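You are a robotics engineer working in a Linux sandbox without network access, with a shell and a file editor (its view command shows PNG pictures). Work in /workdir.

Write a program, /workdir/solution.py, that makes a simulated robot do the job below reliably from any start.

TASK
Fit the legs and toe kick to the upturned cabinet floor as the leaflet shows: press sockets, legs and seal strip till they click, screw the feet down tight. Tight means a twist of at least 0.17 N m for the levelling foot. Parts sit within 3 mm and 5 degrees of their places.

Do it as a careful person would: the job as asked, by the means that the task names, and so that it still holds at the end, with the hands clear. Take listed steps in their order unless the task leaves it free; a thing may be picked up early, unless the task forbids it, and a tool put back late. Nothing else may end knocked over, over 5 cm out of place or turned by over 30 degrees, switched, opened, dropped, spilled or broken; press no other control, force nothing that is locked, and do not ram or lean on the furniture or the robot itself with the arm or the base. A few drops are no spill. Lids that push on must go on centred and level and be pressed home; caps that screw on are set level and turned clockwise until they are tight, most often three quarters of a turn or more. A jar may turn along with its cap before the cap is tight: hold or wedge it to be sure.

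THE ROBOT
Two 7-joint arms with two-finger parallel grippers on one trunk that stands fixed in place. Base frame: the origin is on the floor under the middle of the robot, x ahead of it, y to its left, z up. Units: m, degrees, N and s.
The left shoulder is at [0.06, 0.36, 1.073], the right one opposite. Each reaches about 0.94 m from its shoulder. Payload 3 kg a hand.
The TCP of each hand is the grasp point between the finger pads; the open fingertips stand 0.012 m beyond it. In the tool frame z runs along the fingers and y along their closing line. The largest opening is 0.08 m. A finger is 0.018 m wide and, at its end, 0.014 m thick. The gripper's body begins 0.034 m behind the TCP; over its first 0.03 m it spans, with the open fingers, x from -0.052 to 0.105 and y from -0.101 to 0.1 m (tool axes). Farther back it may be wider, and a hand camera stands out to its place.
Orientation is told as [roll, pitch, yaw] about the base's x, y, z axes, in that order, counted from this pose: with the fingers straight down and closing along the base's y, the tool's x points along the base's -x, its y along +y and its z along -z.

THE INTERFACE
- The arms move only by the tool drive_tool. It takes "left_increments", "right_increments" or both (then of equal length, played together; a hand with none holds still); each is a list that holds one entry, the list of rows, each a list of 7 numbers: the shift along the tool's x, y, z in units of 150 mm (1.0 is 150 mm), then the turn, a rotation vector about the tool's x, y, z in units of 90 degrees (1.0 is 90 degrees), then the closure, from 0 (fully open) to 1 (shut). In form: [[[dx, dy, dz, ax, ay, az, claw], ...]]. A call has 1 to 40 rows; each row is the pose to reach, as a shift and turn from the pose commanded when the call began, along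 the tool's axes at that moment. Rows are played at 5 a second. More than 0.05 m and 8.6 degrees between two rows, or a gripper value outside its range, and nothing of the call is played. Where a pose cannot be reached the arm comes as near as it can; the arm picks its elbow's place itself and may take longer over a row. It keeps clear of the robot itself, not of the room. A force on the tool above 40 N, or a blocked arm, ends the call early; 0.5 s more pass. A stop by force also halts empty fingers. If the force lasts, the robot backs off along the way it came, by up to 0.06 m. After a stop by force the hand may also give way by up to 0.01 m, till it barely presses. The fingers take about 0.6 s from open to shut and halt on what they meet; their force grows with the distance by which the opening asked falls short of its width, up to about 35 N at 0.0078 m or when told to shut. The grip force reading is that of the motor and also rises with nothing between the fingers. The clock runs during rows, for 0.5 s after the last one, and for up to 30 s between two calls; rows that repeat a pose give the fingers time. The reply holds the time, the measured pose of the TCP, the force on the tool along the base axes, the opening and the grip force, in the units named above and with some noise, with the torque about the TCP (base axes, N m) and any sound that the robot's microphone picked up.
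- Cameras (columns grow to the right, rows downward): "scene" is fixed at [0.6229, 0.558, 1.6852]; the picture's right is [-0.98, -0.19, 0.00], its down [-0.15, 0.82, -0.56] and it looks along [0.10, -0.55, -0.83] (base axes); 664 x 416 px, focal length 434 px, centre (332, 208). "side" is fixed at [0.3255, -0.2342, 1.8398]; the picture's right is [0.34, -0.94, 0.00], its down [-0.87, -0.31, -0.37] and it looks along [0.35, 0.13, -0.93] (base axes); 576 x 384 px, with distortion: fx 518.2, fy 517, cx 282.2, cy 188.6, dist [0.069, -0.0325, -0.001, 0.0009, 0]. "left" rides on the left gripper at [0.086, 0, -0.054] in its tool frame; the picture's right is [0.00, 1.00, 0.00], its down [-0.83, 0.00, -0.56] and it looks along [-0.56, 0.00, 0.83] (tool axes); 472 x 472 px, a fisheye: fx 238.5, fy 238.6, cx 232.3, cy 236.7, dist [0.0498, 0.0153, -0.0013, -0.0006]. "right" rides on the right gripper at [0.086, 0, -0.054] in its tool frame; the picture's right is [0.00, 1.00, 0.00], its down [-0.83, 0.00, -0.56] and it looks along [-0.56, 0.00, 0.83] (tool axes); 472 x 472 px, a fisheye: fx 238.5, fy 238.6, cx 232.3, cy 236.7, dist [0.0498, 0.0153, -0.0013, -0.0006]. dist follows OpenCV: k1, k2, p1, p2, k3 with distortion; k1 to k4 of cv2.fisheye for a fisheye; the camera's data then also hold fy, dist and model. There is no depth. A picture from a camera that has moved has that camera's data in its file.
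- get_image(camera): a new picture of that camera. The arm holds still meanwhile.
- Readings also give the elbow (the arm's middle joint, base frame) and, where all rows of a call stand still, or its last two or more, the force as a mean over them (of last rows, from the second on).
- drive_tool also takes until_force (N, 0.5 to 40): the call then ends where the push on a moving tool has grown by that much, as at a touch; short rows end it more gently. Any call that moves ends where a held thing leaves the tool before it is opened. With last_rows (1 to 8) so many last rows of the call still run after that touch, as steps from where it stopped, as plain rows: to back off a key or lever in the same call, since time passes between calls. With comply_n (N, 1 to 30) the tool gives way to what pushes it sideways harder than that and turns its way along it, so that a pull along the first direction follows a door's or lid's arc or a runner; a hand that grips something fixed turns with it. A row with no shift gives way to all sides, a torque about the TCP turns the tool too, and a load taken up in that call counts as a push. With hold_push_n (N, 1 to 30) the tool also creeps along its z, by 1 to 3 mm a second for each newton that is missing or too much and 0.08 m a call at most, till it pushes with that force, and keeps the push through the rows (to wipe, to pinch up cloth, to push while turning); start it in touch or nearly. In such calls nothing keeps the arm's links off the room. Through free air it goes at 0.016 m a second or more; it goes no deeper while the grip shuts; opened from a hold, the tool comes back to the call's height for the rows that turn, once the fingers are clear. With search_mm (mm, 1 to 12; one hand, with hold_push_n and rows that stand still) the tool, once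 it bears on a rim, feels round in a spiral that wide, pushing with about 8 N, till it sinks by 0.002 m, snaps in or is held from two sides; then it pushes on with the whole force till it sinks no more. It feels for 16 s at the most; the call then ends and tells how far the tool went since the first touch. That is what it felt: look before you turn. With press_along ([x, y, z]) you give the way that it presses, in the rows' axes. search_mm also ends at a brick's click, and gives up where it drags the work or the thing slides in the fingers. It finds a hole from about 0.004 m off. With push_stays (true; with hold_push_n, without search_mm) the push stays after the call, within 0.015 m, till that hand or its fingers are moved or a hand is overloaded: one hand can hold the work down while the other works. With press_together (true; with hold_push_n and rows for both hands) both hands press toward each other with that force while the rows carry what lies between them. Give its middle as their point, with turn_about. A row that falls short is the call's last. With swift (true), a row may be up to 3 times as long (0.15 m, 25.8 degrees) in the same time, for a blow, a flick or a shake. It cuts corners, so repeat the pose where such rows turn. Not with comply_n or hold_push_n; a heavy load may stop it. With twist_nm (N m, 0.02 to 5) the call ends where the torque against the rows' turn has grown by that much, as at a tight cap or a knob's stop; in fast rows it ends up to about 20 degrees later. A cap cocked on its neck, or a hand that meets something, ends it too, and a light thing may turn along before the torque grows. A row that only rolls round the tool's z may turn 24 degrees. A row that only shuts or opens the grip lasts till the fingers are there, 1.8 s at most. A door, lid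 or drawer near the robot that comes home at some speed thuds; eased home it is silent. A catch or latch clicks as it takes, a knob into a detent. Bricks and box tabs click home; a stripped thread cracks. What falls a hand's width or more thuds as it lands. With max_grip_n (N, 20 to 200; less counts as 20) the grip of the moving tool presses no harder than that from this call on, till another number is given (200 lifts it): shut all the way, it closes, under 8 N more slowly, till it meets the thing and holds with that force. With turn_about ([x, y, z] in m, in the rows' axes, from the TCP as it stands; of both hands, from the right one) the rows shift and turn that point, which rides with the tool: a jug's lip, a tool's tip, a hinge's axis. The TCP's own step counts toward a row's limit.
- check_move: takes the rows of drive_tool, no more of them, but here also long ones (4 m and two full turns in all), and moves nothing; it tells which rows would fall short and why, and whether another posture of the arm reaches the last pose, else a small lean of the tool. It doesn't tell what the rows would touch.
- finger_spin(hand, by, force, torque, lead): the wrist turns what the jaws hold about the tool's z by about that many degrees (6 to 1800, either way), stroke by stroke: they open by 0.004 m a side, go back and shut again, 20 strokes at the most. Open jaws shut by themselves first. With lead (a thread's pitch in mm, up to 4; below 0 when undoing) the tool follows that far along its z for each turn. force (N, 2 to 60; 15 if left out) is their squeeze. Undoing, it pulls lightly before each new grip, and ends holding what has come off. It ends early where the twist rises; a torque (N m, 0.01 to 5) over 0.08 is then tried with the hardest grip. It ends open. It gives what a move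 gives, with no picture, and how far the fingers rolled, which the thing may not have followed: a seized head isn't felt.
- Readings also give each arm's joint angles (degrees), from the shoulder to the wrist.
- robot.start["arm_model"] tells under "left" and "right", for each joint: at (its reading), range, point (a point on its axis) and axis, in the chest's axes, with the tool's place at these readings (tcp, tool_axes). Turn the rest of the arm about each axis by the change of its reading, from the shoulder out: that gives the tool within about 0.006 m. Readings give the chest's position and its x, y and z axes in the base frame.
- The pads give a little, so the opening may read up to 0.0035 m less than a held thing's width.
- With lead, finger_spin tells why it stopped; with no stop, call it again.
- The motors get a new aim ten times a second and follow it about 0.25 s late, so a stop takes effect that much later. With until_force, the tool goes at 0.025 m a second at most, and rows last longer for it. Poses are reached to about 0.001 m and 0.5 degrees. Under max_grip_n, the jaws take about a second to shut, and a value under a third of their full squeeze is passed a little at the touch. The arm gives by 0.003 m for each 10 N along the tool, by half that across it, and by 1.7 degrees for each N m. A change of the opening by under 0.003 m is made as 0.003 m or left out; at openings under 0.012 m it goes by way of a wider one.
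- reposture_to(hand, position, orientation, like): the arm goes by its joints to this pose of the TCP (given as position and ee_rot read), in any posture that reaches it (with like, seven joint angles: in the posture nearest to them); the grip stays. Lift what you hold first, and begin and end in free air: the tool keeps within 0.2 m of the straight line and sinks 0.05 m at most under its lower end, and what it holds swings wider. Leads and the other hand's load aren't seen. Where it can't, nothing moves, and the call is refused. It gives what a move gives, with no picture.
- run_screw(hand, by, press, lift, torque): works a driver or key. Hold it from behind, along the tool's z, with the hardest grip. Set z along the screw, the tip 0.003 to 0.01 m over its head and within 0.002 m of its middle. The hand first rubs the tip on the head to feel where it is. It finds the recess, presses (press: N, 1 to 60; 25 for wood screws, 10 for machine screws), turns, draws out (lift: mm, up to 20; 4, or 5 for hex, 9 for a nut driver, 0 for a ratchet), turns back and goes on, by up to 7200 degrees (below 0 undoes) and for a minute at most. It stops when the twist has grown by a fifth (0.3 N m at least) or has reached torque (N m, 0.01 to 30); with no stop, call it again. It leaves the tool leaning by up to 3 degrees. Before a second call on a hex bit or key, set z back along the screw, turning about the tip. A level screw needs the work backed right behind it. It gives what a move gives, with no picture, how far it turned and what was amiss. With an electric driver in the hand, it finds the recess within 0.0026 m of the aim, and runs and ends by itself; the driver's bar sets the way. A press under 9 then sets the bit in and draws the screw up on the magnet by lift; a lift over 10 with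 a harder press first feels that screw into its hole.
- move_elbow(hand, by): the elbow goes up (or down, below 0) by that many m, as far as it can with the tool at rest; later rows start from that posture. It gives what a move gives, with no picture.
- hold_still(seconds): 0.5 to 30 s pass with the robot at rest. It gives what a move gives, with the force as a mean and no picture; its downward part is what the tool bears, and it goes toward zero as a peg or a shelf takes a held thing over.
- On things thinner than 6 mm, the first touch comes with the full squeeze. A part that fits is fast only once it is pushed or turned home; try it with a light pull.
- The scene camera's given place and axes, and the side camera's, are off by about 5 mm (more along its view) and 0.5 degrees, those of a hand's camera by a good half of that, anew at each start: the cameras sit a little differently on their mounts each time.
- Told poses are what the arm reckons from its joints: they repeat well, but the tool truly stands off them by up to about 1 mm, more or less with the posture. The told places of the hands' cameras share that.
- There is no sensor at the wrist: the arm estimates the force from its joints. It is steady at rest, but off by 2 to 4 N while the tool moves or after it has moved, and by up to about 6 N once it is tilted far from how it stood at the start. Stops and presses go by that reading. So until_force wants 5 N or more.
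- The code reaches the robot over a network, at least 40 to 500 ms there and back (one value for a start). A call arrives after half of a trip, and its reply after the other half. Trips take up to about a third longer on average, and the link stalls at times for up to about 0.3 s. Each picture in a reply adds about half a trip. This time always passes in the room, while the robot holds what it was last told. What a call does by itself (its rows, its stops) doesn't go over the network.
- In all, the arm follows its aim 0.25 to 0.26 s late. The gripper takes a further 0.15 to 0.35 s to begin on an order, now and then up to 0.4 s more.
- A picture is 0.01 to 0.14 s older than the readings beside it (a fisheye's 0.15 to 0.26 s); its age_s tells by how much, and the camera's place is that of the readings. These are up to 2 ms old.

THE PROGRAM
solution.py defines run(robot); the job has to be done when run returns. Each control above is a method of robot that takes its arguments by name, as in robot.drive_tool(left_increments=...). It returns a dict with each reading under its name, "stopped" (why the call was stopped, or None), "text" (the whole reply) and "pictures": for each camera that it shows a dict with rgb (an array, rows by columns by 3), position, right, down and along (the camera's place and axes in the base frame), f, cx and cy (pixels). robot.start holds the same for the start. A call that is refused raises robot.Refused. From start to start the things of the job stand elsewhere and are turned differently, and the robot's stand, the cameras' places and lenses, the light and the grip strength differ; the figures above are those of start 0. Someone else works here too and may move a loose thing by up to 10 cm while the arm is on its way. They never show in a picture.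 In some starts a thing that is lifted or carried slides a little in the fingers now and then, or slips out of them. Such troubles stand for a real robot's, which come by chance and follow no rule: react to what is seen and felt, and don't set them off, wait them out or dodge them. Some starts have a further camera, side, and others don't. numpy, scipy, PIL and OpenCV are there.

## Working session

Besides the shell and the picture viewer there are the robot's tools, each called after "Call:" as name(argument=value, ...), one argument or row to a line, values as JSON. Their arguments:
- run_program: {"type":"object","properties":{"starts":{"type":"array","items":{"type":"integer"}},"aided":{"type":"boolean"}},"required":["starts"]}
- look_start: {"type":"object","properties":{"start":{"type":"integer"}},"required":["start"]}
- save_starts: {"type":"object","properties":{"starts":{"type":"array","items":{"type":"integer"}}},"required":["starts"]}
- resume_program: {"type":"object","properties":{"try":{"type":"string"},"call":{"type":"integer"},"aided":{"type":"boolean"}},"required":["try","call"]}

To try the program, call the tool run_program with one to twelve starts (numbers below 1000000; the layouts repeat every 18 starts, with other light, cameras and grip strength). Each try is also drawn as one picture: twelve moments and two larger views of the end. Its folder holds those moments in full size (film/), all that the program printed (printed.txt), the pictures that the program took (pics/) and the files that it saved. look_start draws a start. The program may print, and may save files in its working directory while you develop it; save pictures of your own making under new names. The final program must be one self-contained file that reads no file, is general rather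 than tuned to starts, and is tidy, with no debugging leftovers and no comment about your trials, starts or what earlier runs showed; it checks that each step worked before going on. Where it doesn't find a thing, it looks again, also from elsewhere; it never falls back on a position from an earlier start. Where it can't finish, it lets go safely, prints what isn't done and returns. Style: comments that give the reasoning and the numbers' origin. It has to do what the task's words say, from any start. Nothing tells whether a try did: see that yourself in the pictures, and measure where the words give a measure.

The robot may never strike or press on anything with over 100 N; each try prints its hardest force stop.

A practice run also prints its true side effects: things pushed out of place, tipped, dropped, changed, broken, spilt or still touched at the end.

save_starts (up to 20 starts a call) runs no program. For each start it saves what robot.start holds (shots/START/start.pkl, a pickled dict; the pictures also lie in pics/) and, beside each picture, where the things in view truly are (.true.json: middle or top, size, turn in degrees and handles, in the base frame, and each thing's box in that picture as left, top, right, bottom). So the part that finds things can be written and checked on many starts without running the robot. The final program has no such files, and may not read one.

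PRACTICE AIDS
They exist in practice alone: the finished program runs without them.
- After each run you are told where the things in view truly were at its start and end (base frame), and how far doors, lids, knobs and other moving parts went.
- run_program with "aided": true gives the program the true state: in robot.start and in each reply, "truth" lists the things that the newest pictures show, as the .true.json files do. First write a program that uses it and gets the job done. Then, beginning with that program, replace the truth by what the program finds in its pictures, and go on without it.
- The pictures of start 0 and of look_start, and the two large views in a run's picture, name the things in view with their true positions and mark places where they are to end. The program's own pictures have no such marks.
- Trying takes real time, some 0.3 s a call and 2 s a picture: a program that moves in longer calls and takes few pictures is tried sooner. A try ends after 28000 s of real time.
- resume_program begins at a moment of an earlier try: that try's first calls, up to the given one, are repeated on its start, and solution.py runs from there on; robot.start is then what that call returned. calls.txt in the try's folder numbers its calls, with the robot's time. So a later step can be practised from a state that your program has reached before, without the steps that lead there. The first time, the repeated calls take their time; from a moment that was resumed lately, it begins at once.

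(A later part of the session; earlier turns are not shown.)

```bash
cd /workdir/dev; cat src/60*
```

```text
# ---------------------------------------------------------------------------------------------
# The job.
# ---------------------------------------------------------------------------------------------
class Unfinished(Exception):
    """The job cannot go on."""


def aligned(thing, seat):
    """The least motion that takes the part to the seat, given its symmetry."""
    motion = shift(place(seat) - place(thing.pose)) @ swing(thing.pose[:3, 2], seat[:3, 2], place(thing.pose))
    if thing.kind.period:
        off = bearing((inverse(seat) @ motion @ thing.pose)[:, 0])
        motion = spin(seat[:3, 2], -wrap(off, thing.kind.period), place(seat)) @ motion
    return motion


class Job:
    def __init__(self, robot):
        readings = dict(robot.start)
        self.arms = self.left, self.right = [Arm(robot, readings, name) for name in ('left', 'right')]
        self.world = None
        self.last_seen = np.zeros(3)        # where a part was last handled

    def partner(self, arm):
        return self.right if arm is self.left else self.left

    # ----- Getting about

    def route(self, arm, goal):
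        """Up, across and down, as low as leaves 20 mm of room: what slips then falls least."""
        if self.world is None:
            return arm.move(goal)
        cloud, start = self.world.cloud(), arm.aim
        opening = arm.opening if arm.held else max(arm.opening, (1 - arm.closure) * OPEN)
        lowest = min(start[2, 3], goal[2, 3])
        for height, inward in itertools.product(np.arange(lowest, 1.15, 0.015), (0, 0.06, 0.12)):
            ends = [raised(pose, max(height - pose[2, 3], 0)) for pose in (start, goal)]
            half = arm.path(ends[1:], start=ends[0])
            way = [ends[0], shift(-inward * X) @ half[len(half) // 2], ends[1]]
            across = arm.path(way, pace=0.02, start=ends[0])
            # Even unseen, no small part stands higher than 45 mm.
            under = min((arm.held.at(pose @ arm.held.pose) if arm.held else hand(pose, opening)).heights()[0]
                        for pose in across)
            if (under > self.world.bench.height + 0.05 and max(map(arm.stretch, across)) < FULL_STRETCH + MM
                    and self.world.room(across, opening, cloud, arm.held, 0.02, 0.02) >= 0.02):
                return arm.move(*(pose for pose in way if apart(pose, start)[0] > MM), goal)
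        raise Trouble(f'no free way for the {arm.name} arm')

    def park(self, arm):
        home = shift([0.60, 0.56, 1.02] if arm is self.left else [0.64, -0.43, 1.03]) @ tool(0)
        if apart(arm.pose, home)[0] > 0.01:
            self.route(arm, home)

    def travel(self, arm, goal):
        self.park(self.partner(arm))
        self.route(arm, goal)

    def look_from(self, arm, pose):
        self.travel(arm, arm.within_reach(pose))
        return arm.look()

    # ----- Finding things

    def find_panel(self):
        """The panel's rough pose from its 16 peg holes, whose spacing also tells its height."""
        for x, y in ((0.51, -0.15), (0.58, 0.0), (0.58, -0.3), (0.45, -0.05)):
            view = self.look_from(self.right, shift([x, y, 1.08]) @ tool(0))
            for below in (0.34, 0.38, 0.30, 0.42, 0.26):
                middle = np.array([x + 0.17, y, 1.08 - below])
                panel, count = match_panel(find_holes(view, middle, 0.3))
                if count >= 13:
                    return panel
        raise Unfinished('the cabinet floor was not found')

    def calibrate_hand(self, arm, rough):
        """Finds how the camera sits on this hand, and returns the panel's pose as it sees it."""
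        views = []
        for ahead, aside, yaw, pitch, distance in (
                (-0.01, -0.07, 0, 10, 0.26), (-0.01, 0.07, 0, 10, 0.26), (-0.01, 0.03, 50, 10, 0.22),
                (0.04, 0.03, -10, 0, 0.20), (-0.03, 0.02, -70, 10, 0.22), (-0.01, 0.03, -150, 15, 0.24)):
            point = apply(rough, [ahead, aside * arm.side, 0])
            views.append(self.look_from(arm, aimed(point, yaw * arm.side, pitch, distance)))
        found = calibrate(views, rough)
        if found:
            # Pictures leave 2 mm of doubt between the camera's height and the panel's: feel it.
            touch = shift(apply(found[1], [-0.08, 0.02 * arm.side, FINGERTIP])) @ tool(-45 * arm.side)
            arm.closure = 1
            arm.move(raised(touch, 0.05), raised(touch, 0.012))
            touched = arm.feel(raised(touch, -0.012), force=5) > 3 * MM
            found = touched and calibrate(views, found[1], arm.pose[2, 3] - FINGERTIP)
            arm.move(raised(touch, 0.02))
            arm.closure = 0
            arm.move(raised(touch, 0.2))
        if not found:
            raise Trouble(f'the {arm.name} camera could not be set up on the peg holes')
        arm.mount, panel = found
        return panel

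    def survey(self, arm, panel, second=False):
        """Three views of the bench on this arm's side of the panel; or three from other places."""
        stands = (((-0.10, 0.22, 20, 15), (0.12, 0.37, -30, 5), (-0.02, 0.37, -110, 10)) if second else
                  ((-0.03, 0.31, 0, 10), (0.13, 0.31, 0, 0), (0.07, 0.36, -75, 10)))
        return [self.look_from(arm, shift(place(panel) + [ahead, aside * arm.side, 0.25])
                               @ tool(yaw * arm.side, pitch))
                for ahead, aside, yaw, pitch in stands]

    def collect(self, views, side):
        """Adds the lacking parts that the views show on that side of the panel."""
        world, bench = self.world, self.world.bench
        span = sorted(world.panel[1, 3] + side * np.array([0.1, 0.6]))
        area = np.array([[bench.low[0], max(span[0], bench.low[1] - 0.02)], [bench.high[0], span[1]]])
        models = [kind.resting(0, 0, 0, 0, bench.height) for kind in KINDS if world.lacking(kind)]
        return find_parts(views, models, area, bench, world.loose + world.fixtures())

    def adopt(self, found):
        for thing in sorted(found, key=lambda thing: -thing.support):
            if self.world.lacking(thing.kind) and thing.gap(self.world.clutter, 1) > 0:
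                self.world.loose.append(thing)

    def set_up(self):
        panel = self.calibrate_hand(self.right, self.find_panel())
        views = {self.right: self.survey(self.right, panel)}
        self.left.drift = place(self.calibrate_hand(self.left, panel)) - place(panel)
        views[self.left] = self.survey(self.left, panel)
        every = views[self.left] + views[self.right]
        bench = Bench(panel, every)
        self.world = World(bench, find_leaflet(every, bench))
        self.adopt([thing for arm in self.arms for thing in self.collect(views[arm], arm.side)])
        self.world.clutter = find_clutter(every, bench, self.world.loose + self.world.fixtures())

    def search(self):
        """Looks over the bench again, first where a part was last handled, till nothing lacks."""
        nearest = sorted(self.arms, key=lambda arm: norm(arm.shoulder - self.last_seen))
        for second, arm in itertools.product((False, True), nearest):
            if any(map(self.world.lacking, KINDS)):
                views = self.survey(arm, self.world.panel, second)
                self.world.review(views)
                self.adopt(self.collect(views, arm.side))

    # ----- Choosing how

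    def onward(self, arm, held, station, cloud):
        """The cost of getting a held part to its seat without laying it down."""
        if angle(held.pose[:3, 2], -Z) < 40:
            return self.world.seating(arm, held, station, cloud)[0]
        return 10 + self.world.passing(arm, self.partner(arm), held, station, cloud)[0]

    def choose_grasp(self, things, ways, station=..., limit=np.inf):
        """The cheapest of the ways to take one of the things. If a station is given, the part has
        to get there without being laid down, and that counts too."""
        world, options, known, best = self.world, [], {}, None
        for thing, arm in itertools.product(things, self.arms):
            cloud = world.cloud(without=thing)
            for grasp in ways(arm, thing):
                upright = station is not ... and is_upright(thing)
                options.append((grasp.cost + (world.seating(arm, grasp.held, station)[0] if upright else 0),
                                grasp, cloud))
        for least, grasp, cloud in sorted(options, key=lambda option: option[0]):
            if least >= limit:
                break
            grasp.cost += world.hindrance(grasp, cloud)
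            if grasp.cost < limit and station is not ...:
                # Grasps that hold the part alike, but for its symmetry, go on alike.
                pose, period = grasp.held.pose, grasp.thing.kind.period
                key = (grasp.arm, *pose[:3, 2].round(2), *place(pose).round(3),
                       period and round(bearing(pose[1, :3])) % period)
                if key not in known:
                    known[key] = self.onward(grasp.arm, grasp.held, station, cloud)
                grasp.cost += known[key]
            if grasp.cost < limit:
                best, limit = grasp, grasp.cost
        return best

    # ----- Handling

    def check_hold(self, arm, view=None):
        """Measures how the part sits in the fingers. One picture hardly tells its distance, so it
        is taken to sit about as before, unless a slide between the pads fits clearly better."""
        view = view or arm.look()
        fit = Fit([view], [arm.load], [0.5 * MM, 1.5 * MM, 0.25 * MM, 0.3, 0.4, 1.5], arm.pose)
        support, pose = fit.support + 0.12, fit.motion @ arm.load.pose
        for down, aside, swivel in itertools.product((0, 6, 12), (0, 6, -6), (0, 12, -12)):
            if support > 0.85:
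                break
            guess = arm.held.at(arm.pose @ nudge(np.array([aside * MM, 0, down * MM, 0, swivel, 0])) @ arm.held.pose)
            fit = Fit([view], [guess], [3 * MM, 1.5 * MM, 3 * MM, 1, 5, 3], arm.pose)
            if fit.support > support:
                support, pose = fit.support, fit.motion @ guess.pose
        if support > 0.5:
            arm.held = arm.held.at(inverse(arm.pose) @ pose)

    def close_in(self, grasp):
        """From the hover pose to the part, and grips it."""
        arm = grasp.arm
        if arm.feel(grasp.pose, pace=0.005, force=7) > 2 * MM:
            raise Trouble(f'the {arm.name} hand met something on its way to the {grasp.thing.kind.name}')
        arm.grip(grasp.held, square=grasp.square)
        if not grasp.square:    # the jaws have centred it, and if they shut to its width, turned it
            pose = shift(-apply(arm.held.pose, arm.held.solids[0].centre) * Y) @ arm.held.pose
            if arm.opening / MM < arm.held.kind.width + 2:
                pose = swing(pose[:3, 2], pose[:3, 2] * [1, 0, 1]) @ pose
            arm.held = arm.held.at(pose)

    def take(self, grasp):
        arm, thing, world = grasp.arm, grasp.thing, self.world
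        self.last_seen = thing.centre
        arm.closure = 1 - grasp.opening / OPEN
        # A long part is looked at from higher up, so that an end of it shows.
        self.travel(arm, backed(grasp.pose, HOVER if thing.radius < 0.1 else 0.13))
        view = arm.look()
        others = [other for other in world.loose + world.fixtures() if other is not thing]
        measured, support = judge([view], thing, others)
        world.review([view])
        if support < 0.55:
            world.loose = [other for other in world.loose if other is not thing]
            raise Trouble(f'the {thing.kind.name} is not where it was')
        thing.pose = measured.pose
        if world.hindrance(grasp, world.cloud(without=thing)) == np.inf:
            raise Trouble(f'there is less room round the {thing.kind.name} than it seemed')
        arm.move(backed(grasp.pose, 0.045))
        world.loose = [other for other in world.loose if other is not thing]
        self.close_in(grasp)
        arm.move(raised(arm.aim, 0.035), pace=0.015)
        self.check_hold(arm)

    def let_go(self, arm):
        arm.open(min(arm.opening + PLAY, OPEN))
        arm.move(backed(arm.aim, HOVER), pace=0.02)

    def hand_over(self, giver, pose, grasp):
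        taker = grasp.arm
        self.travel(giver, pose)
        self.check_hold(giver)
        giver.move(pose @ aligned(giver.held, inverse(pose) @ grasp.thing.pose))
        taker.closure = 1 - grasp.opening / OPEN
        self.route(taker, backed(grasp.pose, 0.11))
        taker.move(backed(grasp.pose, 0.05))
        fit = Fit([taker.look()], [grasp.thing], [3 * MM] * 3 + [2] * 3, shift(grasp.thing.centre),
                  [hand(giver.pose, giver.opening)])
        if fit.support < 0.5:
            raise Trouble(f'the {grasp.thing.kind.name} is not where the {taker.name} hand expects it')
        grasp.thing.pose = fit.motion @ grasp.thing.pose
        taker.move(backed(grasp.pose, 0.04))
        self.close_in(grasp)
        self.let_go(giver)
        self.park(giver)
        self.check_hold(taker)

    def choose_laying(self, arm, station):
        """A tool pose that sets the held part down where it can be taken on from best."""
        world, held = self.world, arm.held
        cloud = world.cloud()
        near = place(world.panel) + [-0.03, 0.25 * arm.side, 0]
        if held.kind is SOCKET:
            near = place(world.panel)
        ways = (pose for spot in world.spots(held.kind, near)[:80:2]
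                for pose in itertools.islice(world.layings(arm, held, spot, cloud), 0, None, 3))
        best, limit = None, 100
        for count, pose in enumerate(itertools.islice(ways, 24)):
            grasp = self.choose_grasp([held.at(pose @ held.pose)], square_grasps, station, limit)
            if grasp:
                best, limit = pose, grasp.cost
            if limit < 25 + 5 * count:
                break
        if best is None:
            raise Trouble(f'no place to lay the {held.kind.name} down')
        return best

    def lay_down(self, arm, pose):
        world, held = self.world, arm.held
        self.travel(arm, raised(pose, 0.03))
        self.last_seen = place(pose)
        arm.feel(raised(pose, -3 * MM), force=5)
        self.let_go(arm)
        world.loose.append(held.at(pose @ held.pose))

    # ----- Fitting

    def sight_seat(self, view, kind, station, hidden_by):
        """The part's seat as this picture shows it. The same picture shows the held part, so the
        errors of arm and camera drop out."""
        world = self.world
        holes = [Thing(HOLE, world.panel @ shift(hole)) for number, hole in enumerate(HOLES)
                 if (SOCKET, number // 4) not in world.fitted]
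        seat = world.seat(kind, station)
        fit = Fit([view], holes + world.assembly(), [2 * MM, 2 * MM, 0.5 * MM, 0, 0, 0.5],
                  shift(place(seat)), hidden_by + world.loose, windows=(3, 2, 1.2, 0.8))
        if fit.support < 0.4:
            raise Trouble('the cabinet floor is not where it was')
        # The panel has 2 mm of play between its corner blocks; the bench keeps its height.
        world.bench.panel = raised(fit.motion @ world.panel, -fit.step[2])
        return fit.motion @ seat

    def set_on(self, arm, station, pose):
        """Lines the part up over its seat and lowers it till it bears. Returns the seated pose."""
        kind = arm.held.kind
        above = (kind.entry + 12) * MM
        self.travel(arm, raised(pose, above))
        for _ in range(4):
            view = arm.look()
            self.check_hold(arm, view)
            pose = aligned(arm.load, self.sight_seat(view, kind, station, [arm.load])) @ arm.pose
            distance, turn = apart(arm.pose, raised(pose, above))
            if distance < 2.5 * MM and turn < 1.5:
                break
            arm.move(raised(pose, above))
        arm.heard = ''
        arm.feel(raised(pose, above - 8 * MM), raised(pose, -MM))
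        if arm.pose[2, 3] - pose[2, 3] > {SOCKET: 5, LEG: 8, BOARD: 5, FOOT: 11.5, STRIP: 99}[kind] * MM:
            arm.press([arm.aim] * 10, 10, search_mm=4)
        return pose

    def press_home(self, arm, pose):
        if 'snap' not in arm.heard:
            arm.press([arm.aim] * 10, 30)
        for _ in range(5):      # beyond 30 N, in steps of about 4 N up to the robot's own stop
            if 'snap' in arm.heard or arm.drive([shift(2.2 * MM * arm.downward()) @ arm.aim] * 3):
                break
        arm.press([arm.aim] * 5, 2)
        if 'snap' not in arm.heard:
            raise Trouble(f'the {arm.held.kind.name} did not click')

    def screw_down(self, arm, station, pose, span):
        world, seat = self.world, pose @ arm.held.pose
        axis, cloud = place(seat), world.cloud()
        best = min((from_above(FOOT, 0, pitch) for pitch in range(-30, 31, 5)),
                   key=lambda held: world.seating(arm, held, station, cloud)[0])
        _, start, full_span = world.seating(arm, best, station, cloud)
        start = shift(axis - place(world.seat(FOOT, station))) @ start
        turned = 0
        while turned < 1800:
            for done in range(0, span, 90):
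                level = raised(pose, arm.pose[2, 3] - pose[2, 3])
                turns = np.linspace(done, min(done + 90, span), (min(90, span - done) + 7) // 8 + 1)[1:]
                stopped = arm.press([spin(Z, -turn, axis) @ level for turn in turns], 5, twist_nm=0.5)
                proud = arm.pose[2, 3] - pose[2, 3]
                turned += turns[-1] - done
                if stopped and proud < 2 * MM:
                    arm.drive([spin(Z, -turn, axis) @ arm.aim for turn in (3, 6, 9, 12, 12, 12)])
                    twist = arm.reading('wrist_torque')[2]
                    held = arm.held
                    arm.open(FOOT.width * MM + PLAY)
                    if twist - arm.reading('wrist_torque')[2] > 0.3:
                        return
                    arm.grip(held, force=20)
                if stopped:
                    break
            arm.open(FOOT.width * MM + PLAY)
            back = (bearing(inverse(start)[:3, :3].T @ X) - bearing(arm.aim[:3, 0])) % 360
            pose, span, level = start, full_span, raised(start, proud)
            ways = [spin(Z, -turn, axis) @ level for turn in np.arange(0, span + 1, 7.5)]
            nearest = int(np.argmin([apart(way, arm.aim)[1] for way in ways]))
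            arm.move(*ways[nearest::-1])
            arm.grip(best, force=20)
        raise Trouble('the foot does not get tight')

    def check_fitted(self, arm, kind, station):
        """Looks at the part once the hand has let go of it."""
        world = self.world
        view = arm.look()
        part = kind.at(world.seat(kind, station))
        seat = self.sight_seat(view, kind, station, [part])
        part = kind.at(seat)
        fit = Fit([view], [part], [0.5 * MM, 0.5 * MM, 3 * MM, 1, 1, 1 if kind.period else 0], seat, world.assembly())
        if fit.support < 0.5 or abs(fit.step[2]) > 2.5 * MM:
            print(f'The {kind.name} does not sit right.')
        world.fitted[kind, station] = kind.at(inverse(world.panel) @ world.seat(kind, station))

    def install(self, arm, station, pose, span):
        kind = arm.held.kind
        self.last_seen = place(pose)
        pose = self.set_on(arm, station, pose)
        if kind is FOOT:
            self.screw_down(arm, station, pose, span)
        elif kind is BOARD:
            if arm.pose[2, 3] - pose[2, 3] > 2 * MM:
                raise Trouble('the toe kick does not slide down the legs')
        else:
            self.press_home(arm, pose)
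        self.let_go(arm)
        self.check_fitted(arm, kind, station)

    def advance(self, kind, station):
        """Does the next step toward having a part of that kind fitted at the station."""
        world = self.world
        arm = next((arm for arm in self.arms if arm.held), None)
        if arm is None:
            self.search()
            things = [thing for thing in world.loose if thing.kind is kind]
            grasp = self.choose_grasp(things, square_grasps, station)
            if grasp:
                return self.take(grasp)
            grasp = self.choose_grasp(things, square_grasps) or self.choose_grasp(things, awkward_grasps)
            if grasp is None:
                raise Unfinished(f'no {kind.name} is in reach')
            self.take(grasp)
            return self.lay_down(grasp.arm, self.choose_laying(grasp.arm, station))
        cloud = world.cloud()
        cost, pose, span = world.seating(arm, arm.held, station, cloud)
        if cost < np.inf:
            return self.install(arm, station, pose, span)
        if angle(arm.held.pose[:3, 2], -Z) > 40:
            cost, pose, grasp = world.passing(arm, self.partner(arm), arm.held, station, cloud)
            if cost < np.inf:
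                return self.hand_over(arm, pose, grasp)
        return self.lay_down(arm, self.choose_laying(arm, station))

    def back_off(self):
        for arm in self.arms:
            if arm.held:
                arm.move(raised(arm.aim, 0.04))
            elif arm.pose[2, 3] < 1.0:
                arm.open(max(arm.opening, 0.05))
                arm.move(backed(arm.aim, 0.04))

    def work(self):
        self.set_up()
        for kind, station in STEPS:
            for _ in range(14):
                if (kind, station) in self.world.fitted:
                    break
                try:
                    self.advance(kind, station)
                except Trouble as trouble:
                    print(f'Trouble: {trouble}.')
                    self.back_off()
            else:
                raise Unfinished(f'the {kind.name} could not be fitted')


# The far stations come first, so that a leaning hand never has to reach over a taller part.
STEPS = [(kind, station) for kind in KINDS for station in (range(4) if kind.count > 1 else [None])]


def run(robot):
    job = Job(robot)
    try:
        job.work()
    except Unfinished as reason:
        print(f'Stopped: {reason}.')
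    for arm in job.arms:
        job.park(arm)
```

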